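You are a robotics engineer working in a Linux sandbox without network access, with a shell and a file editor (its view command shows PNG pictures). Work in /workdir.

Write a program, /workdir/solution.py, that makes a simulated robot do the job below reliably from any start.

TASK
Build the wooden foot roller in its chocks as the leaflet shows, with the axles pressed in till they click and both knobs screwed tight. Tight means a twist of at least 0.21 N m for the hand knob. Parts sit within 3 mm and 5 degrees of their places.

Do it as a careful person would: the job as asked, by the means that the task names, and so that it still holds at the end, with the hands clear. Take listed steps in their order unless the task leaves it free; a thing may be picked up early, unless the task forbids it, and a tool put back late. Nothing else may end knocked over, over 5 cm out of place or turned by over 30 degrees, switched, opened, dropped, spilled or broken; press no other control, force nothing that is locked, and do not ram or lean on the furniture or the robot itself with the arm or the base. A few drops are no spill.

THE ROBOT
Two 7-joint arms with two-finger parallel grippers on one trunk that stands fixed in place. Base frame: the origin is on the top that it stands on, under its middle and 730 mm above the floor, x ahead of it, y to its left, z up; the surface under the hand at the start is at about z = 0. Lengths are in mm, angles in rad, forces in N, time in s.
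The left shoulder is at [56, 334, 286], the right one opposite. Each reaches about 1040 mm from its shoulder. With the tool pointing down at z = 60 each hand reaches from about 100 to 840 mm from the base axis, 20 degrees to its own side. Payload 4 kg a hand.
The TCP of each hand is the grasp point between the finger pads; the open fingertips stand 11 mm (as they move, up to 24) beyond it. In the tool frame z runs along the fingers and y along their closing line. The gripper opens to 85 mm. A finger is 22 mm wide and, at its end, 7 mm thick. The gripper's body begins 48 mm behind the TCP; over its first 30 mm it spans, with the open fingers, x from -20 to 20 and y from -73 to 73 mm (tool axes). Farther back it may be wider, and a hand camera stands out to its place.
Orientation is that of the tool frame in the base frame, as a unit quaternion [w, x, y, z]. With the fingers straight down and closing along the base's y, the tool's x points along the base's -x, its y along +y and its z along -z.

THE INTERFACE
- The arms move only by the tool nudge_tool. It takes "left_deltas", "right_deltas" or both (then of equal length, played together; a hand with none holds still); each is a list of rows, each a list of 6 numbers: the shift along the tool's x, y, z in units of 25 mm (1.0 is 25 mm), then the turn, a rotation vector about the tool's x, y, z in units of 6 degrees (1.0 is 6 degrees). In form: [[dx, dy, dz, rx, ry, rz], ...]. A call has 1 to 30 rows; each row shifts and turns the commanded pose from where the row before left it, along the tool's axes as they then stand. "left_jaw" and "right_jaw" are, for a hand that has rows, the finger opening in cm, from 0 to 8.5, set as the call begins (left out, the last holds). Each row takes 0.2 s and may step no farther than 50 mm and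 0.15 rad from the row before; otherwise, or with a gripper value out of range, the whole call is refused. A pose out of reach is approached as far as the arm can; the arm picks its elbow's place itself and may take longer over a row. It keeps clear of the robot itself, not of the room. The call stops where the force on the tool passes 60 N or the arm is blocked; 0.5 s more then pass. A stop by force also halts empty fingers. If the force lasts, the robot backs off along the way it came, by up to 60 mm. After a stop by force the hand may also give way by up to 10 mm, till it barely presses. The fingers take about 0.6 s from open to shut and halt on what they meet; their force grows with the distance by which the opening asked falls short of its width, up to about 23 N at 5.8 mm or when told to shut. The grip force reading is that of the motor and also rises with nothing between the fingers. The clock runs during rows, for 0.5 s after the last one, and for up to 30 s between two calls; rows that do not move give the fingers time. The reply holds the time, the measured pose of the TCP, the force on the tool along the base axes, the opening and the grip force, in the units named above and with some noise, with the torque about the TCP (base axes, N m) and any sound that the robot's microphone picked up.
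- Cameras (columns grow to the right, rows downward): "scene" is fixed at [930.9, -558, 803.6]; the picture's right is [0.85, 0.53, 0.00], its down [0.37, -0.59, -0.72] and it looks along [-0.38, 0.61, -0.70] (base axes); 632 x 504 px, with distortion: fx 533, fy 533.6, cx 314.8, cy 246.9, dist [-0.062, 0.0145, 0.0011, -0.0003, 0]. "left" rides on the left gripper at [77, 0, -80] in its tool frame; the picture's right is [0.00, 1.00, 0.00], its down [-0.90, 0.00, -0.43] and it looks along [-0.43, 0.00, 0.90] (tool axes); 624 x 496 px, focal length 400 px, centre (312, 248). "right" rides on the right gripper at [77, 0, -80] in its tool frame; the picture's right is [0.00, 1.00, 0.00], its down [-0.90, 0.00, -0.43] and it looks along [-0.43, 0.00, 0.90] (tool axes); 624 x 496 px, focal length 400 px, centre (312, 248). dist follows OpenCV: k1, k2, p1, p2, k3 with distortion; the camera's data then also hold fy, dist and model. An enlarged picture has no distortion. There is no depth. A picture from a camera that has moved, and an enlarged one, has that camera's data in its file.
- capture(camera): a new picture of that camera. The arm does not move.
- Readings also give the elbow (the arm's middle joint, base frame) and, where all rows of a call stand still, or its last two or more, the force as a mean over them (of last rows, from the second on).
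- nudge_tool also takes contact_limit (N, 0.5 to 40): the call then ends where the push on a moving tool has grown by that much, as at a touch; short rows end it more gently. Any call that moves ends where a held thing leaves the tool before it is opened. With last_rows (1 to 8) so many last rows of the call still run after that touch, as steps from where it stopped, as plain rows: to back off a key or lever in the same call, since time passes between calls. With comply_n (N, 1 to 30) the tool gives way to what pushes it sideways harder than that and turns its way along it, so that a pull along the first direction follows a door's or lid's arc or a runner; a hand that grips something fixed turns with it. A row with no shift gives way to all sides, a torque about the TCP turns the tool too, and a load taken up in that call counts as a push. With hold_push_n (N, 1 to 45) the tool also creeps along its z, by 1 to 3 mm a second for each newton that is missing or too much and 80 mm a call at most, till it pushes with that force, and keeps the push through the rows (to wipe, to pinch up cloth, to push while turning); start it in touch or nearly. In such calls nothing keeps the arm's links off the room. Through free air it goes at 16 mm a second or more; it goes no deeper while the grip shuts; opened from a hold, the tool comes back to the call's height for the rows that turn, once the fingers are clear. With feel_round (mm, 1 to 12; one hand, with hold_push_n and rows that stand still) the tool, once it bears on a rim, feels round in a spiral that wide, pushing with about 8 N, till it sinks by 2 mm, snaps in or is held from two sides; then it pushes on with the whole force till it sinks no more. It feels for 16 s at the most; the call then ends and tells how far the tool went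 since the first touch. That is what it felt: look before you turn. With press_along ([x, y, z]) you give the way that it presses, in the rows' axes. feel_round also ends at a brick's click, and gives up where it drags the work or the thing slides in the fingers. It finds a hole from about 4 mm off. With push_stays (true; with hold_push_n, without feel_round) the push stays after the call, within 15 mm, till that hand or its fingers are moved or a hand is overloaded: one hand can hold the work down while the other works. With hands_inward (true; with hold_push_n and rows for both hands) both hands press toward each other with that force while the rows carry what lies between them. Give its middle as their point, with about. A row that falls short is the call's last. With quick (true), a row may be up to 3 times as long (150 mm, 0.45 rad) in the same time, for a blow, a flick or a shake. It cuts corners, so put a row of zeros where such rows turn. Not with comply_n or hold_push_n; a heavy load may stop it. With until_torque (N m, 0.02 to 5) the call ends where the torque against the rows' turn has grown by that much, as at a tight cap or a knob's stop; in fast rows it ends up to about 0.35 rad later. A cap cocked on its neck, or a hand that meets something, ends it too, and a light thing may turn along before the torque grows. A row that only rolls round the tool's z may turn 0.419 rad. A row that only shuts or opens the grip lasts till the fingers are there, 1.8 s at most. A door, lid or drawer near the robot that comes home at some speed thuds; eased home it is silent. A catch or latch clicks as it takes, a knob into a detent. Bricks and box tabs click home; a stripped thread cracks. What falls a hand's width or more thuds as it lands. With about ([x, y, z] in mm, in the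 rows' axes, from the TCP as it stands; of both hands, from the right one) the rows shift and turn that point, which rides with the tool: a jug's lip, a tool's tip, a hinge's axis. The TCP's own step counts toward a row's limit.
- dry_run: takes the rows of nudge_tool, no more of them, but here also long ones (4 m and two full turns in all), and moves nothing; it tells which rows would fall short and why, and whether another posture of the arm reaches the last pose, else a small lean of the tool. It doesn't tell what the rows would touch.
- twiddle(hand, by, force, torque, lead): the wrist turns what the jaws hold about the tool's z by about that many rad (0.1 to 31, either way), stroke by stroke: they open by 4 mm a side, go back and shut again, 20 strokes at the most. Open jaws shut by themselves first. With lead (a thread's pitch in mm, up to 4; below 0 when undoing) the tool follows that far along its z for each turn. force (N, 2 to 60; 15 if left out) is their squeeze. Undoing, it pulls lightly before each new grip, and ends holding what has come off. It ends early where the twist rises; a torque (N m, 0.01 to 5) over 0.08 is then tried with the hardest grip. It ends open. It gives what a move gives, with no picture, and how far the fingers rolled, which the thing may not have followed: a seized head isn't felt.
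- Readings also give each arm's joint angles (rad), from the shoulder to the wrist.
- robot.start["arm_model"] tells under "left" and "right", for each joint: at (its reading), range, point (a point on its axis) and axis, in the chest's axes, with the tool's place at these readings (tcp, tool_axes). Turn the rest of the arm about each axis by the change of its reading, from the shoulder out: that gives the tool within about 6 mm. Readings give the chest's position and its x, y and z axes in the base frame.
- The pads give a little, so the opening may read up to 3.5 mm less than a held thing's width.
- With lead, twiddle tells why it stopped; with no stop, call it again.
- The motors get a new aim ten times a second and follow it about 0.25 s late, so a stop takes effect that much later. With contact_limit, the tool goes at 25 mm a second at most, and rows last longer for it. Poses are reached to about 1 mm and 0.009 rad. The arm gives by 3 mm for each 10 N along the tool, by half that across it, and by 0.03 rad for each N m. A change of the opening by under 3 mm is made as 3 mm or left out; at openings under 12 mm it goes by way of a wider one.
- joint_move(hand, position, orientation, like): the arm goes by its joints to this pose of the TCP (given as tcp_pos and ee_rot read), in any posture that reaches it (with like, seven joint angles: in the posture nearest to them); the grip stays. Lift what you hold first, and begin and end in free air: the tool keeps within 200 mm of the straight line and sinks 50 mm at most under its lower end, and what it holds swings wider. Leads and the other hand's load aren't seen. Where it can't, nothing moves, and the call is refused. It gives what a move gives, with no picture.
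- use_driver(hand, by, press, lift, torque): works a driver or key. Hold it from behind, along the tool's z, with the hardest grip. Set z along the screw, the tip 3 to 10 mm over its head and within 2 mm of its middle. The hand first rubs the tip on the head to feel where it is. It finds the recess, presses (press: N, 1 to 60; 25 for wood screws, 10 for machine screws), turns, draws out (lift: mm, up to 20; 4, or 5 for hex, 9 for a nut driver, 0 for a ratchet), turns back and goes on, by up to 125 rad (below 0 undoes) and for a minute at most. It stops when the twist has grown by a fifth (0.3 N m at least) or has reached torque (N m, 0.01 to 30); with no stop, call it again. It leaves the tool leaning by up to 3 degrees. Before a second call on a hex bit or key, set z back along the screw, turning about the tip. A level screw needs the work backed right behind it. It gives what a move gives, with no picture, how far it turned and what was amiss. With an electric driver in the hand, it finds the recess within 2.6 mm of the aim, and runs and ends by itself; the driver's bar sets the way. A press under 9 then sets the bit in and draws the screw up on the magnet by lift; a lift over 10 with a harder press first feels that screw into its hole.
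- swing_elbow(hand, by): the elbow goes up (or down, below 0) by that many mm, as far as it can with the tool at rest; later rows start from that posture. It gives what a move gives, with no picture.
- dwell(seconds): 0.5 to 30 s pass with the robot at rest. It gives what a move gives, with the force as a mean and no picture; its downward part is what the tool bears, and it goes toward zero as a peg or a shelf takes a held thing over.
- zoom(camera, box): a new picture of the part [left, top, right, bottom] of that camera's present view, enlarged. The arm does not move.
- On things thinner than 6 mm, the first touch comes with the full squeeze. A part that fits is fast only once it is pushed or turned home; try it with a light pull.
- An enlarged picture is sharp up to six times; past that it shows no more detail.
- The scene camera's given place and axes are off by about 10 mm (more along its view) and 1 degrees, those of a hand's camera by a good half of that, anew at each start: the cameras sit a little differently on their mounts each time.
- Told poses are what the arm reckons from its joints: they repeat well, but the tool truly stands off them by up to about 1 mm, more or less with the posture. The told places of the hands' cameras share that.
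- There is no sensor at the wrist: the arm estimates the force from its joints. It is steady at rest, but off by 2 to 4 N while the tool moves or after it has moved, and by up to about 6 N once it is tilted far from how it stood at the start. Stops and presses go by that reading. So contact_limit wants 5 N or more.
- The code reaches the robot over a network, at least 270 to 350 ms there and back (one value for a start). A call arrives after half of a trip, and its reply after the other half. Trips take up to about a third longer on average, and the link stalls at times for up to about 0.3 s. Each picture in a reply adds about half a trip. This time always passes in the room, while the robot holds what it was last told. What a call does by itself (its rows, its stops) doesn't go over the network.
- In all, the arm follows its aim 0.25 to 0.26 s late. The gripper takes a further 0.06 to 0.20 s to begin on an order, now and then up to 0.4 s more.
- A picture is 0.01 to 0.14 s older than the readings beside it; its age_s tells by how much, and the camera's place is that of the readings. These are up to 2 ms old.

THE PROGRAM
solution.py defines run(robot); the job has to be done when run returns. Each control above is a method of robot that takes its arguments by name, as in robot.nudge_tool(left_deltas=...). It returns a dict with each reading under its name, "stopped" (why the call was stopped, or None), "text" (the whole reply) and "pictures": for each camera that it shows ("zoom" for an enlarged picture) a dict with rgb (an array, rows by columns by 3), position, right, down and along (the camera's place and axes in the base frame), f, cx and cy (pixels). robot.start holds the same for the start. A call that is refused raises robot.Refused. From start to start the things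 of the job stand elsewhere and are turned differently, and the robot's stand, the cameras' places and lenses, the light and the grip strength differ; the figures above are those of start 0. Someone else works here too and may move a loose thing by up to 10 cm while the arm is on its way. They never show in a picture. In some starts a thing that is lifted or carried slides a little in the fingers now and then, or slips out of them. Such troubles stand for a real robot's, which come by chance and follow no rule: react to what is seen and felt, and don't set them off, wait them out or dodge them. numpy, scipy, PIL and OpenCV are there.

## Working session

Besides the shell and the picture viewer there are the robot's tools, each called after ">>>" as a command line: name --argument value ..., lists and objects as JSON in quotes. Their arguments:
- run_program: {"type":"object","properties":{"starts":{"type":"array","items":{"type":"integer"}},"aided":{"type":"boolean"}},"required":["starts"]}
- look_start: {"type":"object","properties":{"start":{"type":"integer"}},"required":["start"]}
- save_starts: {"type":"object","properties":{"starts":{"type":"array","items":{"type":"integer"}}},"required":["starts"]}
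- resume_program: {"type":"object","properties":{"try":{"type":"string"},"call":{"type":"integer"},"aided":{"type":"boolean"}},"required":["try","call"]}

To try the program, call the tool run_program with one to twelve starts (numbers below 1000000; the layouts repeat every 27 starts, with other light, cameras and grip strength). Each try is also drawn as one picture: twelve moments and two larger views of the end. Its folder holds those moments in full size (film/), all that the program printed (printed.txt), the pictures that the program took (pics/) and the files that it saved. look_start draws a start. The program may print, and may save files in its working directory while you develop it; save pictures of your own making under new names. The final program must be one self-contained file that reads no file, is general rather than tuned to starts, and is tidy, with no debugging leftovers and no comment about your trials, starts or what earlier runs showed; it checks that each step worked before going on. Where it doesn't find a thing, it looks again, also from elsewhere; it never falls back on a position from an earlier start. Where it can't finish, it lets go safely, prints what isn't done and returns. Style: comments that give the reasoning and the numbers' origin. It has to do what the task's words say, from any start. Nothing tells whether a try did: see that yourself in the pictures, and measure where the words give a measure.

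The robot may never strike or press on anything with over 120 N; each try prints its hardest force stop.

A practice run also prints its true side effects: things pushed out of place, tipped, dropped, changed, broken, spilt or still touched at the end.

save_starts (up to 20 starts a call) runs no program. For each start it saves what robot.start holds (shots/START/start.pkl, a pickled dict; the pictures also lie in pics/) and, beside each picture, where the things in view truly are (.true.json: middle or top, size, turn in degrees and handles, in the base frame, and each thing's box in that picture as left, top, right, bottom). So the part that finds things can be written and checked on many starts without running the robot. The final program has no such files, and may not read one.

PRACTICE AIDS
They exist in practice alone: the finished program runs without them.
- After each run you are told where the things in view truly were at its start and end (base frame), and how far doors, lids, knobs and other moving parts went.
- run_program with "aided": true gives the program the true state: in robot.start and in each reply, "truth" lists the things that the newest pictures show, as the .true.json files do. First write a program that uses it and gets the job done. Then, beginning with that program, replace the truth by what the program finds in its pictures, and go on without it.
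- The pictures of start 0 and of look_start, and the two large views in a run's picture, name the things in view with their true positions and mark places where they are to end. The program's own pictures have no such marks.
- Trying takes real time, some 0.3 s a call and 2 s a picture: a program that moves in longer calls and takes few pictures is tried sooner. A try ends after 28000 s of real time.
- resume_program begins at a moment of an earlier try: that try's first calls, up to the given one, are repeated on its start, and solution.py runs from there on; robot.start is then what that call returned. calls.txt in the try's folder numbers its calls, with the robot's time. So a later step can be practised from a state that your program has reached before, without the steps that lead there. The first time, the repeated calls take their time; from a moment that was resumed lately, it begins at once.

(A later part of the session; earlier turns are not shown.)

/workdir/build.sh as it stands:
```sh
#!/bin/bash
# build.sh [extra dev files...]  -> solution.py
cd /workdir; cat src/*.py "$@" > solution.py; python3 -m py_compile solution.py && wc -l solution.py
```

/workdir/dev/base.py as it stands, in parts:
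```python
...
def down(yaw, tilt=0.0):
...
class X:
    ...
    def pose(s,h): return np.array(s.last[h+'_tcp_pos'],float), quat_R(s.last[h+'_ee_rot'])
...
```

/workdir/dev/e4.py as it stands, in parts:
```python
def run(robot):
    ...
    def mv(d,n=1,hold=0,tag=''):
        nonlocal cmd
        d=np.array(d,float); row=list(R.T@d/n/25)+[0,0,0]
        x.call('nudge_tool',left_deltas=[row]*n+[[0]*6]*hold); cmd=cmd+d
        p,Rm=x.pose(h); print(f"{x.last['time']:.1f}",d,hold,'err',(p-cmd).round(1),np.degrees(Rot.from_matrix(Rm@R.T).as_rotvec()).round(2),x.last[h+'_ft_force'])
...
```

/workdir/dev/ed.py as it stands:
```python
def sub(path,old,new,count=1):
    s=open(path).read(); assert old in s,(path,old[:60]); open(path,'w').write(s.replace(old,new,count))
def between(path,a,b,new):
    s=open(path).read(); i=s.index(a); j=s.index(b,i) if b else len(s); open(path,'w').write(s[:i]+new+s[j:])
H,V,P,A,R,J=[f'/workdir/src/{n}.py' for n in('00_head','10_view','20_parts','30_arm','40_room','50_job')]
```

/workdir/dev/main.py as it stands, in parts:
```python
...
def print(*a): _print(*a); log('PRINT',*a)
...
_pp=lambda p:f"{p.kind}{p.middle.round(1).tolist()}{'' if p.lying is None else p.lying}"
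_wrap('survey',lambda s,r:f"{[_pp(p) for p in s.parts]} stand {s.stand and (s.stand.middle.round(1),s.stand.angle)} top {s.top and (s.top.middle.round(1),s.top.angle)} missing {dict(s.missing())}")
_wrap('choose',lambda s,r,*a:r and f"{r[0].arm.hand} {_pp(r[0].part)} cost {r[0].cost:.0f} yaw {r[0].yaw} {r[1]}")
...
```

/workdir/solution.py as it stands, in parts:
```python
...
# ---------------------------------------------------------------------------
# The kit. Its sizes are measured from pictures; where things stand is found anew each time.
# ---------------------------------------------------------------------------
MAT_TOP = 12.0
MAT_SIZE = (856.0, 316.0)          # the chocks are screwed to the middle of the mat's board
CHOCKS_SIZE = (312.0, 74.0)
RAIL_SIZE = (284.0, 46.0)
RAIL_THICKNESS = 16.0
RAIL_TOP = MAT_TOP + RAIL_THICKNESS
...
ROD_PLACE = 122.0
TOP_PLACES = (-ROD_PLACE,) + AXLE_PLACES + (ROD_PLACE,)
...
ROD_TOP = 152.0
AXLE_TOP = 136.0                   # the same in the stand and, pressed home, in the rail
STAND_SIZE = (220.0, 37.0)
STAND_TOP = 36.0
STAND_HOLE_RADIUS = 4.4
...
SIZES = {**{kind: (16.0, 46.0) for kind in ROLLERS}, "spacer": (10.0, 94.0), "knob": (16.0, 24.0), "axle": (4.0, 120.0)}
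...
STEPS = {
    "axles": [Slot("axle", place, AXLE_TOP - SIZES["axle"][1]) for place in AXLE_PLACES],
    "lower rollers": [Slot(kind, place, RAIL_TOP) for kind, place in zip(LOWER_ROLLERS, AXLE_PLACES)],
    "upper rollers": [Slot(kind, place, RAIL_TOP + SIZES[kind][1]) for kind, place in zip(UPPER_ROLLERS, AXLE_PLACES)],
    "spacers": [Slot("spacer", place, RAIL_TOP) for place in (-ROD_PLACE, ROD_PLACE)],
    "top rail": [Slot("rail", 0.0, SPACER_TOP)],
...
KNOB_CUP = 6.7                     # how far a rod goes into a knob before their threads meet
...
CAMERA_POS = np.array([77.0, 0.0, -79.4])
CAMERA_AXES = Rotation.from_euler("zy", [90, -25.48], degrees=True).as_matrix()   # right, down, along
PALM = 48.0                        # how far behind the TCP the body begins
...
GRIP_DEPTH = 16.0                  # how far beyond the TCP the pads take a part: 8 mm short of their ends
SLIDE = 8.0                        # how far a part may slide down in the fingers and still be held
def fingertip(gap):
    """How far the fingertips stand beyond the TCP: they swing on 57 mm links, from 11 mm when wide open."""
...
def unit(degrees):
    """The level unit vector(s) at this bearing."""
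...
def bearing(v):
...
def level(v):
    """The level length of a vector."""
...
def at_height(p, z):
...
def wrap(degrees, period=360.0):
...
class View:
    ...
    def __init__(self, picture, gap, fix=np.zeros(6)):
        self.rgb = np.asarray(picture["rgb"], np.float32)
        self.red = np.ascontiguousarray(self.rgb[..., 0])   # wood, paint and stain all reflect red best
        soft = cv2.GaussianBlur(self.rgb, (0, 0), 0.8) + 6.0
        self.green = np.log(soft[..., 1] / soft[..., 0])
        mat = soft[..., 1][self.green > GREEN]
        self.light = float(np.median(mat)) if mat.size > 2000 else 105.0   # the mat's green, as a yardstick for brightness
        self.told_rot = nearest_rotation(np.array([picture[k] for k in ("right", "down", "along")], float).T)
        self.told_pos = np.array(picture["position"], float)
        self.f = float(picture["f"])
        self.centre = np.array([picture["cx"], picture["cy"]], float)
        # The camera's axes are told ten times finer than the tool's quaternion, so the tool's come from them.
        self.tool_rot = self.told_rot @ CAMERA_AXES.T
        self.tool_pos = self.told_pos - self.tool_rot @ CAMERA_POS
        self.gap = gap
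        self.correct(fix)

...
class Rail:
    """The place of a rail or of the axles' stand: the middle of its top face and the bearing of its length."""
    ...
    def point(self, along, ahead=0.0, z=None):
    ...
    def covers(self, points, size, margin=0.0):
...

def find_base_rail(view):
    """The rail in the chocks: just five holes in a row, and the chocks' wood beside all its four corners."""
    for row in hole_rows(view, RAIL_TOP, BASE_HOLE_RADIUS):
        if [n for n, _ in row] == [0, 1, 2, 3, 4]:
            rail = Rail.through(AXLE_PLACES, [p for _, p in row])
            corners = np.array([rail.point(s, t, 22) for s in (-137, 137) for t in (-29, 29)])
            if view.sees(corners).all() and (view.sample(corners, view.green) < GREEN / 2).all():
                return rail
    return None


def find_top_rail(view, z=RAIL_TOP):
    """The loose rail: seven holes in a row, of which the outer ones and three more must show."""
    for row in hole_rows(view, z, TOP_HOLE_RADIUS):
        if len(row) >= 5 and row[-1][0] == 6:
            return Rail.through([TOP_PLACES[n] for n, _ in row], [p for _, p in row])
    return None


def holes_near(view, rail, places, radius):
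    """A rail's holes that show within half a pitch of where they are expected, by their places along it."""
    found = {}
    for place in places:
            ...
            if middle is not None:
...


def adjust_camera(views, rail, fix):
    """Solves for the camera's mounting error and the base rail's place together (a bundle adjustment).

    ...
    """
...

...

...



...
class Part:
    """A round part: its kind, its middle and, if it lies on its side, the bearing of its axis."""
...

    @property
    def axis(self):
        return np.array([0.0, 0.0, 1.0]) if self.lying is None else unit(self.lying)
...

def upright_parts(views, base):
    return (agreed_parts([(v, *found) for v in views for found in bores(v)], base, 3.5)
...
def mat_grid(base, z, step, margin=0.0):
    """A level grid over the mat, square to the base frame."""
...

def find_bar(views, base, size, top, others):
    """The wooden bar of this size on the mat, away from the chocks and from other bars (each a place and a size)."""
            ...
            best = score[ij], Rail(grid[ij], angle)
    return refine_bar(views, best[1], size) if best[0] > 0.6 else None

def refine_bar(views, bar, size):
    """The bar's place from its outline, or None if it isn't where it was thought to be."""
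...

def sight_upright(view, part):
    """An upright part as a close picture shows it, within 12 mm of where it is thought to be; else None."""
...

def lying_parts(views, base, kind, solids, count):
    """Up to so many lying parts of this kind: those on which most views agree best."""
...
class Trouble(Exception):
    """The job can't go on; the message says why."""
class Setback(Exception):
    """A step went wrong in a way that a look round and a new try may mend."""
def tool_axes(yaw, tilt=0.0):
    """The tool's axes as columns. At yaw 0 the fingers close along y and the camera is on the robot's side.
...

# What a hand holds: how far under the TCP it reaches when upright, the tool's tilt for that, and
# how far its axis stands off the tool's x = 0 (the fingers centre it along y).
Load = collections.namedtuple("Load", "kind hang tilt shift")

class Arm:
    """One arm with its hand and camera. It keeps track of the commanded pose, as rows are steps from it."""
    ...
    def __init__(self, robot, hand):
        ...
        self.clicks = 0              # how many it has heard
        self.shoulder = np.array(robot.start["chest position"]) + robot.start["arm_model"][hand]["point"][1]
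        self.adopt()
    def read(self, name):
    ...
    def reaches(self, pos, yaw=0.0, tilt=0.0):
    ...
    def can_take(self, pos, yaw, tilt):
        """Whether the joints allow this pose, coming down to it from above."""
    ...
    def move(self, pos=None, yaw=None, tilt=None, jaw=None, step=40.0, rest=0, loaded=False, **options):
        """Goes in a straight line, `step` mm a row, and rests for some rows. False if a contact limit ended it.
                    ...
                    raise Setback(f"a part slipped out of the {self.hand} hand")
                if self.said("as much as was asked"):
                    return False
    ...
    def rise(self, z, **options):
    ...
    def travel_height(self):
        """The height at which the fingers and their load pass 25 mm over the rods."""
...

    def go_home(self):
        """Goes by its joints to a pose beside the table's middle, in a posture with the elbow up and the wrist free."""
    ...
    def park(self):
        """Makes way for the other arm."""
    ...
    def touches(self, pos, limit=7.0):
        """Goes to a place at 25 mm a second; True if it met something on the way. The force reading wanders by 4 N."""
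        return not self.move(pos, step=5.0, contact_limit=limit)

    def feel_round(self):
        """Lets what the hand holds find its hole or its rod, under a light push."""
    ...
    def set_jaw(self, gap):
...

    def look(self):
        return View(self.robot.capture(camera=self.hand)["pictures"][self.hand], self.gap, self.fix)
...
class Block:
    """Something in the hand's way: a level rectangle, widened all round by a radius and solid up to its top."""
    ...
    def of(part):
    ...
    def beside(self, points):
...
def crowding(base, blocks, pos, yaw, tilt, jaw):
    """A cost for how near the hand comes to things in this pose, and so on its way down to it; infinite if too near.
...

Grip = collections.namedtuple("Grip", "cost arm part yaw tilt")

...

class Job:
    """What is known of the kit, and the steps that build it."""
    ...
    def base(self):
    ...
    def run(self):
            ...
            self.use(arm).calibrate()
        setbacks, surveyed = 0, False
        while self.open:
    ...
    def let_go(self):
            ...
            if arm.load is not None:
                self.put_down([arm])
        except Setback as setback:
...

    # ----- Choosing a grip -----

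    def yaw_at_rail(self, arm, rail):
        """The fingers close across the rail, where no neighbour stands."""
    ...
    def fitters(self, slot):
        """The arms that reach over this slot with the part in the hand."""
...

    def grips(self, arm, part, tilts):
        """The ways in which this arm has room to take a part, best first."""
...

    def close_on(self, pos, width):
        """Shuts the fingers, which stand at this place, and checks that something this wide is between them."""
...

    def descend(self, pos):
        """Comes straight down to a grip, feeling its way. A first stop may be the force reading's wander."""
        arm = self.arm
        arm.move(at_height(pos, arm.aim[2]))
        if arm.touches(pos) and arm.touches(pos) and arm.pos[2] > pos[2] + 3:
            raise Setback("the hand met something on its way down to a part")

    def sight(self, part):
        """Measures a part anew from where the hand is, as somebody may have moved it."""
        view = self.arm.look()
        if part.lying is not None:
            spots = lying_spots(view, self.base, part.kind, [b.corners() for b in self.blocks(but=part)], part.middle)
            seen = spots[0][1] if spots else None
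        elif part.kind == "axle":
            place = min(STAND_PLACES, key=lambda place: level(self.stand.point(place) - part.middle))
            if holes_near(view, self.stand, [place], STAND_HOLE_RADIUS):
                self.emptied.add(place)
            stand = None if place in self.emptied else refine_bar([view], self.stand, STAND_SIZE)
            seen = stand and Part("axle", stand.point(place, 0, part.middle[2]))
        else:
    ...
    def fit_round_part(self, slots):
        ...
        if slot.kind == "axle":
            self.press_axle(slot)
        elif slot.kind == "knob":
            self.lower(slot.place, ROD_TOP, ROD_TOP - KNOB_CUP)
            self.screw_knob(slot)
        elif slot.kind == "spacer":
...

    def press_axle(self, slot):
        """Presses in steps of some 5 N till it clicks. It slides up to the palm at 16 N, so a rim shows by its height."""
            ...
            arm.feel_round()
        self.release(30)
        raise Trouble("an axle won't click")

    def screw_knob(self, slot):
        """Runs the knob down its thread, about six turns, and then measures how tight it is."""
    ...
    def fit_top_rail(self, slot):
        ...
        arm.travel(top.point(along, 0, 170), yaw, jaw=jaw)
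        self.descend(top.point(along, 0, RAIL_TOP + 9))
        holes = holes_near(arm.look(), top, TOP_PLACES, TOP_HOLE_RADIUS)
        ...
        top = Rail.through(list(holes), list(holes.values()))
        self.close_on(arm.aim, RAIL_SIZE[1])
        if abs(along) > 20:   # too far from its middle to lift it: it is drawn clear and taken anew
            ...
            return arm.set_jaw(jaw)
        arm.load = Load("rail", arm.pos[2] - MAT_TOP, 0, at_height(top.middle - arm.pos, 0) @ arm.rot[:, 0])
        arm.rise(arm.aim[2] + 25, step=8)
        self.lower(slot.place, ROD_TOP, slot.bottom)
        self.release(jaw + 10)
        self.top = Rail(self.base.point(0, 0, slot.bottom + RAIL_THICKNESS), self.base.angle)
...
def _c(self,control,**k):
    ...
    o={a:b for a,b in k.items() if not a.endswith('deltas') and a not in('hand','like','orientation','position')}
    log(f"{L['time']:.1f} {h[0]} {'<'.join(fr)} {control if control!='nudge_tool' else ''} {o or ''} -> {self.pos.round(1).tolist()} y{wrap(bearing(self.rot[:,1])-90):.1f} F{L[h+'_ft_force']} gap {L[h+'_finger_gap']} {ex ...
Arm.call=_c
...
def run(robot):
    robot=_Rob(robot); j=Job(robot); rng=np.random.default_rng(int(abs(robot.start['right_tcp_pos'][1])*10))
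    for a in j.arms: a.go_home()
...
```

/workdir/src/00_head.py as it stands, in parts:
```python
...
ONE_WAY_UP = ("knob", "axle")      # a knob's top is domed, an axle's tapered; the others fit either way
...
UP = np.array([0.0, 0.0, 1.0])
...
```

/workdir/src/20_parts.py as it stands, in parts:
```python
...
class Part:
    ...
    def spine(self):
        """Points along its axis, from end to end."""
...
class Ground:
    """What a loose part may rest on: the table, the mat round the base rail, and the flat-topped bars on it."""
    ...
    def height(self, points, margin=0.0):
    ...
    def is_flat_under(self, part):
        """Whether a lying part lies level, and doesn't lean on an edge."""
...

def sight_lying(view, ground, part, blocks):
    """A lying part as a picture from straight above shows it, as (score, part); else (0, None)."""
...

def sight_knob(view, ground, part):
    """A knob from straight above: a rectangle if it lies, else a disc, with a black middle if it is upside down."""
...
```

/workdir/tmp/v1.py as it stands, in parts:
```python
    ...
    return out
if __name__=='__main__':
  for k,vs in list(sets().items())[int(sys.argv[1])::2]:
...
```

```bash
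cd /workdir && PYTHONPATH=dev python3 - <<'E'
from ed import *
between(A,'# What a hand holds:','class Arm:','''class Load:
    """What a hand holds, with its middle and its axis in the tool frame, and the tilt at which it is to be set down."""

    def __init__(self, kind, middle, axis, tilt=0):
        self.kind, self.axis, self.tilt = kind, axis, tilt
        self.middle = np.multiply(middle, [1, 0, 1])   # the fingers centre it between them

    def resting(self, spot, yaw):
        """Its middle, its axis and the TCP when it rests on this spot."""
        radius, length = SIZES.get(self.kind, (0, RAIL_THICKNESS))
        rot = tool_axes(yaw, self.tilt)
        axis = rot @ self.axis
        middle = spot + UP * (abs(axis[2]) * length / 2 + level(axis) * radius)
        return middle, axis, middle - rot @ self.middle

    @property
    def hang(self):
        """How far it reaches under the TCP."""
        return self.resting(np.zeros(3), 0)[2][2]


''')
between(A,'    @property\n    def travel_height','    def go_home','''    def travel_height(self, tilt=0.0):
        """The height at which the fingers, their load and, in a hand tilted its way, the camera pass 25 mm over the rods."""
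        camera = -(tool_axes(0, tilt) @ [95, 0, -78])[2]
        return ROD_TOP + 25 + max(28, camera, self.load.hang if self.load else 0)

    def travel(self, pos, yaw, tilt=0.0, jaw=None):
        """Goes up, across and down to a pose."""
        safe = self.travel_height(min(tilt, self.tilt))
        if self.aim[2] < safe - 3:
            self.rise(safe)
        self.move(at_height(pos, max(safe, pos[2])), yaw, tilt, jaw, rest=int(safe <= pos[2]))
        if safe > pos[2]:
            self.move(pos, rest=1)

''')
sub(A,'''    def look(self):''','''    def descend(self, pos):
        """Comes straight down to a grip, feeling its way. A first stop may be the force reading's wander."""
        self.move(at_height(pos, self.aim[2]))
        if self.touches(pos) and self.touches(pos) and self.pos[2] > pos[2] + 3:
            raise Setback("the hand met something on its way down to a part")

    def close_on(self, width):
        """Shuts the fingers and checks that something this wide is between them."""
        self.set_jaw(0)
        if not width - 5 < self.gap < width + 3:   # the pads give by up to 3.5 mm
            found = self.gap
            self.set_jaw(min(max(width, found) + 16, 85))
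            raise Setback(f"the fingers shut to {found:.0f} mm where {width:.0f} were expected")

    def release(self, jaw):
        self.set_jaw(jaw)
        self.load = None

    def look(self):''')
open(R,'a').write('''

class Grip:
    """A way for an arm to take a part: the tool's yaw and tilt, and how far along its axis from its middle.

    `turn` is how far the tool then tilts on before it sets the part down.
    """

    def __init__(self, arm, part, yaw, tilt, along, turn=0):
        self.arm, self.part, self.yaw, self.tilt, self.along, self.turn = arm, part, float(yaw), tilt, along, turn
        self.by_ends = part.lying and abs(part.axis @ unit(yaw)) < 0.5
        self.width = part.length if self.by_ends else 2 * part.radius
        # A lying part is measured less well than a bore, but an axle may lie where there is little room.
        self.jaw = self.width + (16 if not part.lying else 12 if part.kind == "axle" else 22)
        self.sink = 2.5 if part.lying and part.kind == "axle" else 0.0   # so thin a thing needs the fingertips right down
        self.cost = 0.0

    def place(self, ground):
        """The TCP's place, raised as far as the fingertips need to stay 3 mm off the ground; None if the pads then miss."""
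        part, rot = self.part, tool_axes(self.yaw, self.tilt)
        handle = part.middle + self.along * part.axis
        if part.lying:
            handle[2] = ground.height(handle) + part.radius
        pos = handle - GRIP_DEPTH * rot[:, 2]
        sweep = np.linspace(-1, 1, 9) * (self.jaw / 2 + 7)
        tips = pos + np.array([(x, y, fingertip(self.width)) for x in (-11, 11) for y in sweep]) @ rot.T
        lift = max(0.0, (ground.height(tips, 2) - tips[:, 2]).max() + 3.2)
        # The pads must come about to the equator of a lying round side, and 10 mm down an upright one or an end face.
        limit = handle[2] + (part.radius - 10 if self.by_ends else part.radius / 3 - 3.5) if part.lying else part.top[2] - 10
        return pos + lift * UP if tips[:, 2].min() + lift - self.sink <= limit else None


def yaws_at(arm, angle, period):
    """The yaws in the range of this arm's last joint that differ from an angle by whole periods."""
    return [yaw for yaw in angle + period * np.arange(-8, 9) if -15 < arm.side * yaw < 280]


def upright_grips(arm, part, tilts):
    """Grips on the top of an upright part. An axle is taken deep, just under the palm, which then presses it home."""
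    depth = PALM + GRIP_DEPTH - 3 if part.kind == "axle" else 13
    return [Grip(arm, part, yaw, tilt, part.length / 2 - depth) for yaw in arm.side * np.arange(30, 271, 10) for tilt in tilts]


def turning_grips(arm, part):
    """Leaning grips that turn a part by 90 degrees; the camera or the wrist must clear the mat before and after.

    A lying part is stood up so, and a knob that is upside down is laid on its side.
    """
    grips = []
    for tilt in (45, 55, -30, -22):
        if not part.lying:
            yaws = arm.side * np.arange(30, 271, 20)
        else:   # the end that the hand leans to comes up
            yaws = yaws_at(arm, bearing(part.axis) + 180 * (tilt < 0), 360 if part.kind in ONE_WAY_UP else 180)
        # A knob is too short to be held by its middle: the corner of a leaning fingertip is 13.5 mm lower.
        along = 4.5 * (1 if part.lying else -1) if part.kind == "knob" else 0.0
        grips += [Grip(arm, part, yaw, tilt, along, -90 * np.sign(tilt)) for yaw in yaws]
    return grips


def pinches(arm, part):
    """Grips from straight above on a lying part: across it anywhere along its length, or by its end faces."""
    grips = [Grip(arm, part, yaw, 0, along) for yaw in yaws_at(arm, bearing(part.axis), 180)
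             for along in range(-50, 51, 10) if abs(along) <= part.length / 2 - 10]
    if part.length < 60:
        grips += [Grip(arm, part, yaw, 0, 0) for yaw in yaws_at(arm, bearing(part.axis) + 90, 180)]
    return grips
''')
between(J,'Grip = coll','class Job:','')
between(J,'        setbacks, surveyed = 0, False','    # ----- Choosing a grip','''        surveyed, detours = False, 0
        while self.open:
            slots = next(left for left in ([s for s in step if s in self.open] for step in STEPS.values()) if left)
            before = len(self.open)
            try:
                if not surveyed:
                    self.survey(detours)
                    surveyed = True
                if slots[0].kind == "rail":
                    self.fit_top_rail(slots[0])
                else:
                    self.fit_round_part(slots)
            except Setback as setback:
                print(f"Setback: {setback}.")
                surveyed = False
                self.let_go()
            # Mending a drop takes up to six rounds that fit nothing: a look, a shove, a look, a shift and two turns.
            detours = detours + 1 if len(self.open) == before else 0
            if detours > 10:
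                raise Trouble("ten tries in a row have fitted nothing")

    def use(self, arm):
        if arm is not self.arm:
            self.arm.park()
            self.arm = arm
        return arm

    def other(self, arm):
        return self.arms[arm is self.arms[0]]

    def let_go(self):
        """Frees both hands, setting down what they hold, and brings the arms back to their known posture."""
        for arm in sorted(self.arms, key=lambda arm: arm.load is not None):
            self.arm = arm
            for careful in (True, True, False):
                try:
                    if arm.load is not None and careful:
                        self.put_down([arm])
                    elif arm.load is not None:   # with no better place, it is lowered where it is
                        arm.touches(at_height(arm.aim, MAT_TOP))
                    if arm.gap < 60:
                        arm.release(round(arm.gap) + 10)
                    arm.go_home()
                    break
                except Setback as setback:
                    print(f"Setback: {setback}.")

    # ----- What stands where -----

    def ground(self):
        bars = [(Rail(at_height(self.base.middle, CHOCKS_TOP), self.base.angle), CHOCKS_SIZE), (self.base, RAIL_SIZE),
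                (self.stand, STAND_SIZE), (self.top, RAIL_SIZE)]
        return Ground(self.base, [Block(place, size) for place, size in bars if place is not None])

    def round_things(self, but=None):
        """The rods, and the round parts both fitted and loose, as blocks."""
        fitted = [slot for slots in STEPS.values() for slot in slots if slot not in self.open and slot.kind != "rail"]
        parts = self.parts + [Part(s.kind, self.base.point(s.place, 0, s.bottom + SIZES[s.kind][1] / 2)) for s in fitted]
        rods = [Block(Rail(self.base.point(place, 0, ROD_TOP), 0), radius=4) for place in (-ROD_PLACE, ROD_PLACE)]
        return rods + [Block.of(part) for part in parts if part is not but]

    def blocks(self, but=None):
        """All that is known to stand on the mat."""
        return [bar for bar in self.ground().bars if bar.place is not but] + self.round_things(but)

    def missing(self):
        """How many parts of each kind are still needed and haven't been found."""
        found = [part.kind for part in self.parts] + ["rail"] * (self.top is not None)
        return collections.Counter(slot.kind for slot in self.open) - collections.Counter(found)

    def survey(self, detours):
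        """Looks along the mat with both hands and, if parts are missing then, along both its edges too.

        After each setback it looks from other places than before.
        """
        views, shift = [], (0, -40, 25, -20)[detours % 4]
        for rows in ((0,), (-150, 170)):
            for arm in (self.arm, self.other(self.arm)):
                self.use(arm)
                for row, ahead in enumerate(rows):
                    # A view shows 290 mm of the mat's length, so that each part shows in two at least.
                    for along in (440, 330, 220, 110, 0)[::-1 if row else 1]:
                        arm.travel(arm.rail.point(arm.side * (along + shift), ahead + shift, 310), arm.side * 90, jaw=85)
                        views.append(arm.look())
            self.take_stock(views)
            if not self.missing():
                return
        for kind, count in self.missing().items():
            if kind in SIZES:
                self.parts += lying_parts(views, self.ground(), kind, self.round_things(), count)

    def take_stock(self, views):
        if STEPS["top rail"][0] in self.open:
            self.top = find_bar(views, self.base, RAIL_SIZE, RAIL_TOP, [])
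        loose_top = [(self.top, RAIL_SIZE)] if self.top else []
        self.stand = find_bar(views, self.base, STAND_SIZE, STAND_TOP, loose_top)
        self.parts = upright_parts(views, self.ground())
        if self.stand is not None and self.missing()["axle"]:
            for view in views:
                self.emptied.update(holes_near(view, self.stand, STAND_PLACES, STAND_HOLE_RADIUS))
            self.parts += [Part("axle", self.stand.point(place, 0, AXLE_TOP - SIZES["axle"][1] / 2))
                           for place in STAND_PLACES if place not in self.emptied]

''')
between(J,'    def grips(self','    def press_axle','''    def ranked(self, grips):
        """Those of some grips on one part that are in reach and leave the hand room, best first."""
        good, ground, blocks = [], self.ground(), grips and self.blocks(but=grips[0].part)
        for grip in grips:
            arm, pos = grip.arm, grip.place(ground)
            if pos is not None and arm.reaches(pos + 50 * UP, grip.yaw, grip.tilt):
                grip.cost = crowding(self.base, blocks, pos, grip.yaw, grip.tilt, grip.jaw) + 20 * (arm is not self.arm)
                grip.cost += 0.03 * abs(grip.yaw - arm.side * 90) + 0.05 * (abs(grip.tilt) + abs(grip.tilt + grip.turn))
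                good += [grip] * bool(np.isfinite(grip.cost))
        return sorted(good, key=lambda grip: grip.cost)

    def choose(self, slots):
        """The best (grip, slot) by which one arm takes an upright part straight to its place, or None."""
        options = []
        for part, arm in itertools.product(self.parts, self.arms):
            places = [slot for slot in slots if slot.kind == part.kind and arm in self.fitters(slot)]
            if places and part.upright:
                along = self.base.local(part.middle)[0]
                for grip, slot in itertools.product(self.ranked(upright_grips(arm, part, [0]))[:1], places):
                    # Each side has the parts for its own half; those near the middle, in reach of both arms, go last.
                    cost = grip.cost + 100 * (along * slot.place < 0) - 0.03 * arm.side * (along + slot.place)
                    options.append((cost, grip, slot))
        return min(options, key=lambda option: option[0])[1:] if options else None

    def righting_grips(self, part):
        """The grips that bring a part a step nearer to standing where it can be taken, best first."""
        if part.upright:
            return self.ranked([grip for arm in self.arms for grip in upright_grips(arm, part, [0, 20, -20, 35])])
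        if part.lying and not self.ground().is_flat_under(part):   # how steeply it leans isn't known
            return []
        if part.kind == "axle":   # near its flat end, so that the other hand has room on its top
            return self.ranked([grip for arm in self.arms for grip in pinches(arm, part) if grip.along <= -40])
        return self.ranked([grip for arm in self.arms for grip in turning_grips(arm, part)])

    def shifting_grips(self, part):
        """The grips by which a lying part can be lifted as it is, to be laid flat elsewhere, best first."""
        grips = self.ranked([grip for arm in self.arms for grip in pinches(arm, part)]) if part.lying else []
        return sorted(grips, key=lambda grip: grip.cost + 0.2 * abs(grip.along))

    # ----- Taking and setting down -----

    def sight(self, part):
        """Measures a part anew from where the hand is, as somebody may have moved it."""
        view = self.arm.look()
        if part.kind == "knob":
            seen = sight_knob(view, self.ground(), part)
        elif part.lying:
            seen = sight_lying(view, self.ground(), part, self.round_things(but=part))[1]
        elif part.kind == "axle":
            place = self.stand_place(part)
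            self.emptied.update(holes_near(view, self.stand, [place], STAND_HOLE_RADIUS))
            stand = None if place in self.emptied else refine_bar([view], self.stand, STAND_SIZE)
            seen = stand and Part("axle", stand.point(place, 0, part.middle[2]))
        else:
            seen = sight_upright(view, part)
        if seen is None:
            raise Setback(f"the {part.kind} part is not where it was seen")
        part.middle, part.axis = seen.middle, seen.axis

    def stand_place(self, axle):
        return min(STAND_PLACES, key=lambda place: level(self.stand.point(place) - axle.middle))

    def take(self, grip):
        """Takes a part and lifts it. False if a close look shows that it rests otherwise than the grip was made for."""
        arm, part, ground, planned = self.use(grip.arm), grip.part, self.ground(), grip.part.axis
        by_outline = part.lying or part.kind == "knob"
        if by_outline:   # which is plainest from straight above; a tilt brings that well into the picture
            arm.travel(part.middle + 275 * UP - tool_axes(grip.yaw, 15) @ CAMERA_POS, grip.yaw, 15, 85)
        else:
            arm.travel(grip.place(ground) + UP * (110 if part.kind == "axle" else 90), grip.yaw, grip.tilt, grip.jaw)
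        self.sight(part)
        if part.lying:
            grip.yaw += wrap(bearing(part.axis) - bearing(planned))
        if part.axis @ planned < 0.9 or not self.ranked([grip]):
            return False
        if by_outline:
            arm.travel(grip.place(ground) + 110 * UP, grip.yaw, grip.tilt, grip.jaw)
        arm.descend(grip.place(ground) - grip.sink * UP)
        if not by_outline and grip.tilt == 0 and part.kind != "axle":
            self.sight(part)
        arm.close_on(grip.width)
        self.parts.remove(part)
        taken_at, rot = arm.pos, tool_axes(grip.yaw, grip.tilt)
        axis = part.axis if part.kind in ONE_WAY_UP or not grip.turn else unit(grip.yaw) * np.sign(grip.tilt)
        arm.load = Load(part.kind, (part.middle - taken_at) @ rot, axis @ rot, grip.tilt + grip.turn)
        arm.rise(arm.aim[2] + 25, step=8)
        arm.rise(arm.travel_height(), rest=1)
        if part.kind == "axle" and part.upright:   # the hole that it leaves tells best where it stood
            self.emptied.add(self.stand_place(part))
            for hole in holes_near(arm.look(), self.stand, [self.stand_place(part)], STAND_HOLE_RADIUS).values():
                arm.load.middle[0] = at_height(hole - taken_at, 0) @ rot[:, 0]
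        return True

    def free_spots(self, takers):
        """Places on the mat with room round them that the working arm and one of these reach, best first."""
        spots = mat_grid(self.base, MAT_TOP, 25.0).reshape(-1, 3)
        spots = spots[self.base.covers(spots, MAT_SIZE, -45)]
        room = np.min([block.beside(spots) for block in self.blocks()], 0)
        cost = 0.1 * np.linalg.norm(spots - self.arm.aim, axis=1) - np.minimum(room, 90)
        return [spots[i] for i in np.argsort(cost)
                if room[i] > 35 and all(any(arm.reaches(at_height(spots[i], 200)) for arm in arms) for arms in (takers, [self.arm]))]

    def resting_places(self, takers):
        """The ways to set the working hand's load down, as (the part as it then rests, TCP, yaw), best first."""
        arm, load, blocks, ground, ways = self.arm, self.arm.load, self.blocks(), self.ground(), []
        for rank, spot in enumerate(self.free_spots(takers)[:60:3]):
            for yaw in arm.side * np.arange(30.0, 271, 20):
                middle, axis, pos = load.resting(spot, yaw)
                part = Part(load.kind, middle, axis)
                cost = crowding(self.base, blocks, pos, yaw, load.tilt, arm.gap + 16) + rank + 0.03 * abs(yaw - arm.yaw)
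                if not part.upright:   # laid along the mat, it suits the leaning hands best
                    room = min(block.beside(part.spine()).min() for block in blocks) - part.radius
                    cost += 30 * abs(axis[0]) if room > 15 and ground.height(part.spine()).min() > 0 else np.inf
                if np.isfinite(cost) and arm.reaches(pos + 150 * UP, yaw, load.tilt):
                    ways.append((cost, part, pos, yaw))
        return [way[1:] for way in sorted(ways, key=lambda way: way[0])]

    def put_down(self, takers):
        """Sets the working hand's load down on a free spot where one of these arms can take it again."""
        arm, load, part = self.arm, self.arm.load, None
        if load.kind == "rail":   # back where it came from
            yaw = self.yaw_at_rail(arm, self.top)
            pos = load.resting(at_height(self.top.middle, MAT_TOP), yaw)[2]
        else:
            if load.kind == "axle" and abs(load.axis[2]) > 0.5:   # it can't stand on the mat, so it is laid over
                load.tilt = 45
            for part, pos, yaw in self.resting_places(takers)[:60]:
                if arm.can_take(pos, yaw, load.tilt) and (not part.lying or self.righting_grips(part)):
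                    break
            else:
                raise Setback(f"there is no free spot for the {load.kind} part")
        arm.travel(pos + 30 * UP, yaw, load.tilt)
        arm.touches(pos - 10 * UP)
        arm.release(round(arm.gap) + 16)
        self.parts += [part] if part else []
        arm.rise(arm.aim[2] + 50, step=15)

    def hand_over(self):
        """Passes an axle that was pinched as it lay to the other hand, which takes it by its top as from the stand.

        Both hands lean outward by 45 degrees and so stand at right angles; the taker's camera is underneath.
        """
        giver, taker, load = self.arm, self.other(self.arm), self.arm.load
        half, depth = SIZES["axle"][1] / 2, PALM - 3
        giver.travel(giver.rail.point(giver.side * 30, -60, 330), *((giver.side * 90, 45) if load.axis[0] > 0 else (giver.side * 270, -45)))
        top = giver.pos + giver.rot @ (load.middle + half * load.axis)
        top = taker.rail.point(*giver.rail.local(top), top[2])   # each arm has its own measure of the rail
        way = tool_axes(taker.side * 270, -45)[:, 2]
        taker.travel(top - 50 * way, taker.side * 270, -45, 24)
        taker.touches(top + depth * way)
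        taker.close_on(2 * SIZES["axle"][0])
        taker.load, giver.load = Load("axle", [0, 0, half - depth], -UP), None
        giver.set_jaw(30)
        giver.move(giver.aim - 80 * giver.aim_rot[:, 2], loaded=True)
        self.use(taker)

    def shove(self, part):
        """Pushes a long part that lies too close to something along its length with shut fingers, till it can be pinched."""
        blocks, floor, ways = self.blocks(but=part), part.middle[2] - part.radius, []
        for way in (part.axis, -part.axis):
            for length in range(30, 241, 30):
                moved = Part(part.kind, part.middle + length * way, part.axis)
                if min(block.beside(moved.spine()).min() for block in blocks if block.top > floor) < part.radius - 3:
                    break
                self.parts[self.parts.index(part)] = moved
                free = self.shifting_grips(moved)
                self.parts[self.parts.index(moved)] = part
                if free:
                    ways += [(length + 15, way)]
                    break
        for (length, way), aside, tilt, arm in itertools.product(sorted(ways, key=lambda way: way[0]), (0, 10, -10), (0, -12), self.arms):
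            for yaw in yaws_at(arm, bearing(way) + 90, 180):
                rot = tool_axes(yaw, tilt)
                tip = at_height(part.middle - (part.length / 2 + 18) * way + aside * np.cross(UP, way), floor + 3.5 + 11 * abs(rot[2, 0]))
                start = tip - fingertip(0) * rot[:, 2]
                lane = [start + distance * way for distance in np.linspace(0, length + 10, 8)]
                if all(arm.reaches(p + 50 * UP, yaw, tilt) and np.isfinite(crowding(self.base, blocks, p, yaw, tilt, 0)) for p in lane):
                    self.use(arm).travel(start + 110 * UP, yaw, tilt, 0)
                    arm.descend(start - 2.5 * UP)
                    arm.touches(lane[-1] - 2.5 * UP, 15)
                    raise Setback(f"the {part.kind} part had to be pushed clear")

    def fetch(self, slots):
        """Does one step for a part that lies, is hemmed in or is out of the right arm's reach."""
        parts = [part for part in self.parts if any(slot.kind == part.kind for slot in slots)]
        if not parts:
            raise Setback("parts are missing: " + ", ".join(f"{count} {kind}" for kind, count in self.missing().items()))
        for ways in (self.righting_grips, self.shifting_grips):
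            grips = [grip for part in parts for grip in ways(part)[:20]]
            for grip in sorted(grips, key=lambda grip: grip.cost + 0.2 * level(grip.part.middle - grip.arm.shoulder)):
                if self.use(grip.arm).can_take(grip.place(self.ground()), grip.yaw, grip.tilt):
                    slot = next(slot for slot in slots if slot.kind == grip.part.kind)
                    if not self.take(grip):
                        return
                    if slot.kind == "axle" and grip.part.lying and ways == self.righting_grips:
                        self.hand_over()
                        self.fit(slot)
                    else:
                        self.put_down(self.fitters(slot))
                    return
        for part in parts:
            if part.lying:
                self.shove(part)
        raise Setback(f"there is no room to take the {parts[0].kind} part")

    # ----- Fitting -----

    def lower(self, place, rim, bottom):
        """Brings the load over a place on the base rail, past the height `rim`, till its underside is at `bottom`."""
        arm, load, width = self.arm, self.arm.load, self.arm.gap
        yaw = self.yaw_at_rail(arm, arm.rail)
        target = load.resting(arm.rail.point(place, 0, bottom), yaw)[2]
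        try:
            arm.travel(target + UP * (rim - bottom + SLIDE + 10), yaw)
            for _ in range(4):
                if not arm.touches(target - 3 * UP):
                    return
                high = arm.pos[2] - target[2]
                if high < 3:
                    return
                arm.feel_round()
                target = at_height(arm.aim, target[2])
                if arm.pos[2] - target[2] > high - 1.5 and high < SLIDE + 3:
                    return   # it is home, and has slid in the fingers
            raise Setback(f"the {load.kind} part won't go on")
        except Setback:
            if arm.load is not None or level(arm.pos - target) > 6:
                raise
        # It slipped out right over its place and may have fallen home, so the fingers feel for it there.
        arm.set_jaw(round(width) + 16)
        arm.descend(target - 2 * UP)
        arm.close_on(width)
        arm.load = load

    def fit_round_part(self, slots):
        choice = self.choose(slots)
        if choice is None:
            self.fetch(slots)
        elif self.take(choice[0]):
            self.fit(choice[1])

    def fit(self, slot):
        if slot.kind == "axle":
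            self.press_axle(slot)
        elif slot.kind == "knob":
            self.lower(slot.place, ROD_TOP, ROD_TOP - KNOB_CUP)
            self.screw_knob(slot)
        elif slot.kind == "spacer":
            self.lower(slot.place, ROD_TOP, slot.bottom)
        else:   # a lower roller has to drop the last 15 mm by itself, as the axle's top would meet the palm
            self.lower(slot.place, AXLE_TOP, max(slot.bottom, AXLE_TOP - PALM + 7 - self.arm.load.hang))
        self.arm.release(2 * SIZES[slot.kind][0] + 16)
        self.open.remove(slot)

''')
sub(J,'        self.release(30)\n','        arm.release(30)\n')
sub(J,'self.descend(top','arm.descend(top')
sub(J,'self.close_on(arm.aim, RAIL_SIZE[1])','arm.close_on(RAIL_SIZE[1])')
sub(J,'''Load("rail", arm.pos[2] - MAT_TOP, 0, at_height(top.middle - arm.pos, 0) @ arm.rot[:, 0])''','''Load("rail", (top.middle - UP * RAIL_THICKNESS / 2 - arm.pos) @ tool_axes(yaw), -UP)''')
sub(J,'self.release(jaw + 10)','arm.release(jaw + 10)')
sub(H,'RAIL_SIZE =','CHOCKS_TOP = 22.0\nRAIL_SIZE =')
E
cat > dev/mock.py <<'E'
# control-flow test of solution.py with a kinematic mock and a simple world (vision results patched). args: layout seed p_touch p_slip
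import sys,os,pickle,json,numpy as np,tempfile,copy
from scipy.spatial.transform import Rotation as Ro
arg=lambda i,d:type(d)(sys.argv[i]) if len(sys.argv)>i else d
n=arg(1,0); rng=np.random.default_rng(arg(2,0)); P=arg(3,0.); PS=arg(4,0.)
os.chdir(tempfile.mkdtemp()); G={'__name__':'sol'}; exec(compile(open('/workdir/solution.py').read(),'solution.py','exec'),G); globals().update({k:v for k,v in G.items() if not k.startswith('__') and k not in('print',)})
th={}
for c in ['scene','left','right']:
    for t in json.load(open(f'/workdir/shots/{n}/pics/000_{c}.true.json'))['things']: th[(t['name'],tuple(t['centre']))]=t
T=list(th.values()); sp=[t['centre'] for t in T if t['name']=='spacer']; base=Rail([sp[0][0]-100,np.mean(sp,0)[1],28],90)
tr=[t for t in T if 'holes' in t['name']][0]; stand=Rail(base.point(-300,-95,36),90)
W=[Part(t['name'].split()[0],t['centre'],unit(t['yaw']+90.) if t['tilt']>45 else UP) for t in T if 'roller' in t['name'] or t['name']=='spacer']+[Part('knob',base.point(350,-90,24)),Part('knob',base.point(400,130,24))]
W+=[Part('axle',stand.point(p,0,76)) for p in STAND_PLACES]; held={}
def frames():
    f=sys._getframe()
    while f: yield f; f=f.f_back
def job(): return next(f.f_locals['self'] for f in frames() if isinstance(f.f_locals.get('self'),Job))
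def local(fn,name): return next((f.f_locals.get(name) for f in frames() if f.f_code.co_name==fn),None)
def drop(kind,p):
    j=job(); g=j.ground()
    for _ in range(300):
        q=Part(kind,p+np.r_[rng.normal(0,40+_/4,2),0],unit(rng.uniform(0,360)) if rng.random()<.7 or kind=='axle' else UP*(rng.choice([1,-1]) if kind=='knob' else 1))
        if kind=='axle' and rng.random()<.4: q=Part(kind,base.point(rng.uniform(-80,60),rng.choice([-41,-60,-83])),unit(90.))
        q.middle[2]=g.height(q.middle)+(q.radius if q.lying else q.length/2); pts=q.spine() if q.lying else q.middle[None]
        if base.covers(q.middle,MAT_SIZE) and min(b.beside(pts).min() for b in j.round_things())>q.radius: break
    W.append(q); print('  DROP',kind,np.round(base.local(q.middle)),int(q.middle[2]),q.axis.round(1))
class M:
    class Refused(Exception): pass
    def __init__(s):
        s.start=pickle.load(open(f'/workdir/shots/{n}/start.pkl','rb')); s.st={k:v for k,v in s.start.items() if k not in('pictures','arm_model')}; s.n=0
    def rep(s,**k): s.n+=1; return {**s.st,'time':0.,'text':'heard: snap rose to the torque every row is in reach','stopped':None,'pictures':{},**k}
    def nudge_tool(s,**k):
        h='left' if 'left_deltas' in k else 'right'; p=np.array(s.st[h+'_tcp_pos'],float); R=Ro.from_quat(np.roll(s.st[h+'_ee_rot'],-1)); assert 1<=len(k[h+'_deltas'])<=30
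        for r in k[h+'_deltas']:
            r=np.array(r); assert np.linalg.norm(r[:3])<=2 and np.linalg.norm(r[3:])*6<=8.59,r
            p+=R.apply(r[:3]*25); R=R*Ro.from_rotvec(r[3:]*6,degrees=True)
        s.st[h+'_tcp_pos']=p.tolist(); s.st[h+'_ee_rot']=np.roll(R.as_quat(),1).tolist(); s.st[h+'_moment']=[0,0,0.5*np.any(np.array(k[h+'_deltas'])[:,5])]; R=R.as_matrix()
        if local('shove','lane') and k.get('contact_limit')==15:
            q=min(W,key=lambda q:level(q.middle-local('shove','part').middle)); q.middle=q.middle+local('shove','length')*local('shove','way'); print('  shove',local('shove','length'),local('shove','aside'),local('shove','tilt'))
        if h+'_jaw' in k:
            assert 0<=k[h+'_jaw']<=8.5; w=local('close_on','width') or 0; gr=local('take','grip')
            if w and gr:
                q=min(W,key=lambda q:level(q.middle-gr.part.middle)); W.remove(q); held[h]=(q.kind,(q.middle-p)@R,q.axis@R)
                if not q.upright or gr.tilt: print('  take',h,q.kind,'yaw',round(gr.yaw),'tilt',gr.tilt,'turn',gr.turn,'along',gr.along,'ends' if gr.by_ends else '','cost',round(gr.cost))
            elif w and local('hand_over','load'):
                o=[x for x in held][0]; kind,m,a=held.pop(o); Ro_=Ro.from_quat(np.roll(s.st[o+'_ee_rot'],-1)); held[h]=(kind,(s.st[o+'_tcp_pos']+Ro_.apply(m)-p)@R,Ro_.apply(a)@R); print('  handed',np.round(held[h][1:],1).tolist())
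            elif w and local('lower','load'): w=0
            elif k[h+'_jaw'] and h in held and not local('twist','arm') and not local('screw_knob','arm'):
                kind,m,a=held.pop(h); q=Part(kind,p+R@m,R@a)
                if local('put_down','load'):
                    if kind=='axle' and not q.lying: q.axis=unit(bearing(q.axis))
                    print('  put',kind,np.round(base.local(q.middle)),round(q.middle[2]),q.axis.round(1)); q.middle[2]=12+(q.radius if q.lying else q.length/2); W.append(q)
                else: assert q.upright and min(level(q.middle-base.point(x)) for x in TOP_PLACES)<3,(q.middle,q.axis)
            elif k[h+'_jaw'] and local('screw_knob','arm'): held.pop(h,None)
            s.st[h+'_finger_gap']=k[h+'_jaw']*10 or w
        elif h in held and rng.random()<PS and not local('screw_knob','arm') and not local('press_axle','before') is None or (h in held and h+'_jaw' not in k and not local('screw_knob','arm') and rng.random()<PS):
            drop(held.pop(h)[0],p); s.st[h+'_finger_gap']=0.; return s.rep(stopped='x',text='the held thing left the tool')
        if 'contact_limit' in k and rng.random()<P: return s.rep(stopped='x',text='as much as was asked')
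        return s.rep()
    def joint_move(s,hand,position,orientation,like): s.st[hand+'_tcp_pos']=position; s.st[hand+'_ee_rot']=orientation; return s.rep()
    def dry_run(s,**k): assert len(list(k.values())[0])<=30; return s.rep()
    def twiddle(s,**k): return s.rep()
    def dwell(s,**k): return s.rep()
    def capture(s,camera):
        if camera=="scene": return s.rep(truth=T)
        R=Ro.from_quat(np.roll(s.st[camera+'_ee_rot'],-1)).as_matrix(); A=R@CAMERA_AXES
        return s.rep(pictures={camera:{**s.start['pictures'][camera],'position':np.array(s.st[camera+'_tcp_pos'])+R@CAMERA_POS,'right':A[:,0],'down':A[:,1],'along':A[:,2]}})
done=set()
def both(name,f):
    o=G[name]
    def g(*a,**k):
        if name not in done and name!='lying_parts': done.add(name); o(*a,**k)
        return f(*a,**k)
    G[name]=g
cp=copy.deepcopy
def at(p):
    q=[q for q in W if q.kind==p.kind and level(q.middle-p.middle)<15]; return cp(q[0]) if q else None
def sl(v,g,p,b):
    q=at(p)
    if q and q.kind not in ONE_WAY_UP and q.axis@p.axis<0: q.axis=-q.axis
    return 1,q
both('upright_parts',lambda v,g:[cp(p) if p.kind!='knob' else Part('knob',at_height(p.middle,g.height(p.middle)+12)) for p in W if p.kind=='knob' or(p.upright and p.kind!='axle')])
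both('lying_parts',lambda v,g,kind,b,c:[Part(kind,p.middle,unit(bearing(p.axis)%180)) for p in W if p.kind==kind and p.lying])
both('find_base_rail',lambda v:base); both('adjust_camera',lambda v,r,f:(f,r,6,.1))
both('find_bar',lambda v,b,size,top,o:(job().top or Rail(at_height(tr['centre'],28),tr['yaw'])) if top==28 else stand)
both('refine_bar',lambda v,b,s:b); both('sight_upright',lambda v,p:at(p) if rng.random()>P/4 else None); both('find_top_rail',lambda v:job().top)
both('sight_lying',sl); both('sight_knob',lambda v,g,p:at(p))
both('holes_near',lambda v,r,pl,rad:{p:r.point(p) for p in pl if rad!=STAND_HOLE_RADIUS or not any(q.upright and level(q.middle-r.point(p))<3 for q in W)})
m=M(); G['run'](m); print(m.n,'calls',os.getcwd())
E
sed -i "s/_pp=lambda p:.*/_pp=lambda p:f\"{p.kind}{p.middle.round(1).tolist()}{'' if p.upright else p.axis.round(2).tolist()}\"/; s/_wrap('take'.*/_wrap('take',lambda s,r,g:f\"{r} {g.arm.hand} yaw {g.yaw:.0f} tilt {g.tilt} turn {g.turn} along {g.along} ends {g.by_ends} cost {g.cost:.0f} load {s.arm.load and s.arm.load.middle.round(1)}\")/; s/_wrap('survey',lambda s,r:/_wrap('survey',lambda s,r,*a:/" dev/main.py
./build.sh && time python3 dev/mock.py 0 && python3 dev/mock.py 1 1 0 0.04
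```

```text
1597 solution.py
  take right waisted yaw -180 tilt -30 turn 90 along 0.0  cost 21
  put waisted [-303.   17.] 25 [-0. -0. -1.]
  take right waisted yaw -90 tilt 45 turn -90 along 0.0  cost 4
  put waisted [-328.   42.] 25 [-0. -1.  0.]
  take right waisted yaw -90 tilt 45 turn -90 along 0.0  cost 5
  put waisted [-328.   42.] 25 [0. 0. 1.]
  take right ribbed yaw 0 tilt -30 turn 90 along 0.0  cost 7
  put ribbed [-228.   92.] 25 [-0.  0.  1.]
The foot roller is built.
484 calls /tmp/tmp7go8d75i
  DROP axle [-17. -83.] 16 [0. 1. 0.]
Setback: the fingers shut to 0 mm where 8 were expected.
  DROP axle [-366. -116.] 16 [-0.6 -0.8  0. ]
Setback: a part slipped out of the right hand.
  DROP axle [ 10. -41.] 16 [0. 1. 0.]
Setback: the fingers shut to 0 mm where 8 were expected.
  take right axle yaw -129 tilt 0 turn 0 along 50  cost 31
  put axle [-378.   -8.] 6 [ 0.6 -0.8 -0. ]
  take right axle yaw -50 tilt 0 turn 0 along -40  cost 1
  handed [[-0.0, -0.0, 15.0], [0.0, -0.0, -1.0]]
  DROP axle [ 22. -60.] 16 [0. 1. 0.]
Setback: the fingers shut to 0 mm where 8 were expected.
  shove 45 0 0
Setback: the axle part had to be pushed clear.
  take right axle yaw -90 tilt 0 turn 0 along 20  cost 30
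  put axle [ 222. -108.] 6 [0. 1. 0.]
  take left axle yaw 90 tilt 0 turn 0 along -50  cost 4
  handed [[-0.0, -0.0, 15.0], [0.0, 0.0, -1.0]]
  shove 105 10 0
Setback: the axle part had to be pushed clear.
  take right axle yaw -90 tilt 0 turn 0 along -40  cost 19
  handed [[-0.0, 0.0, 15.0], [-0.0, -0.0, -1.0]]
  shove 135 10 -12
Setback: the axle part had to be pushed clear.
  take right axle yaw -90 tilt 0 turn 0 along 40  cost 0
  put axle [ 222. -108.] 6 [ 0.3 -0.9  0. ]
  take left axle yaw 110 tilt 0 turn 0 along -40  cost 34
  handed [[0.0, -0.0, 15.0], [-0.0, -0.0, -1.0]]
  DROP axle [113. -67.] 16 [-0. -1.  0.]
Setback: the fingers shut to 0 mm where 8 were expected.
  take right axle yaw -91 tilt 0 turn 0 along -50  cost 14
  handed [[-0.0, 0.0, 15.0], [-0.0, -0.0, -1.0]]
  DROP axle [ -1. -60.] 16 [0. 1. 0.]
Setback: the fingers shut to 0 mm where 8 were expected.
  shove 45 0 0
Setback: the axle part had to be pushed clear.
  take right axle yaw -90 tilt 0 turn 0 along 30  cost 30
  put axle [ 222. -108.] 6 [ 0.3 -0.9  0. ]
  take left axle yaw 110 tilt 0 turn 0 along -40  cost 34
  handed [[-0.0, -0.0, 15.0], [-0.0, -0.0, -1.0]]
  DROP ribbed [-289.   16.] 28 [-0.8 -0.6  0. ]
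Setback: a part slipped out of the right hand.
  DROP waisted [-71.  25.] 45 [0. 0. 1.]
Setback: the fingers shut to 0 mm where 32 were expected.
  DROP studded [-79. -44.] 28 [-0.2  1.   0. ]
Setback: the fingers shut to 0 mm where 32 were expected.
  take right ribbed yaw -144 tilt -30 turn 90 along 0.0  cost 6
  put ribbed [-278.   17.] 25 [ 0. -0. -1.]
  take right ribbed yaw -90 tilt 45 turn -90 along 0.0  cost 4
  put ribbed [-303.   42.] 25 [-0.3 -0.9  0. ]
  take right ribbed yaw -110 tilt 45 turn -90 along 0.0  cost 5
  put ribbed [-303.   42.] 25 [0. 0. 1.]
Setback: there is no room to take the waisted part.
Setback: there is no room to take the waisted part.
Setback: there is no room to take the waisted part.
Setback: there is no room to take the waisted part.
Setback: there is no room to take the waisted part.
Setback: there is no room to take the waisted part.
Setback: there is no room to take the waisted part.
Setback: there is no room to take the waisted part.
Setback: there is no room to take the waisted part.
Setback: there is no room to take the waisted part.
Setback: there is no room to take the waisted part.
Not finished, as ten tries in a row have fitted nothing. Not done: upper rollers, spacers, top rail, knobs.
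2152 calls /tmp/tmp_keyulji
real	0m9.166s
user	0m8.171s
sys	0m0.455s
```

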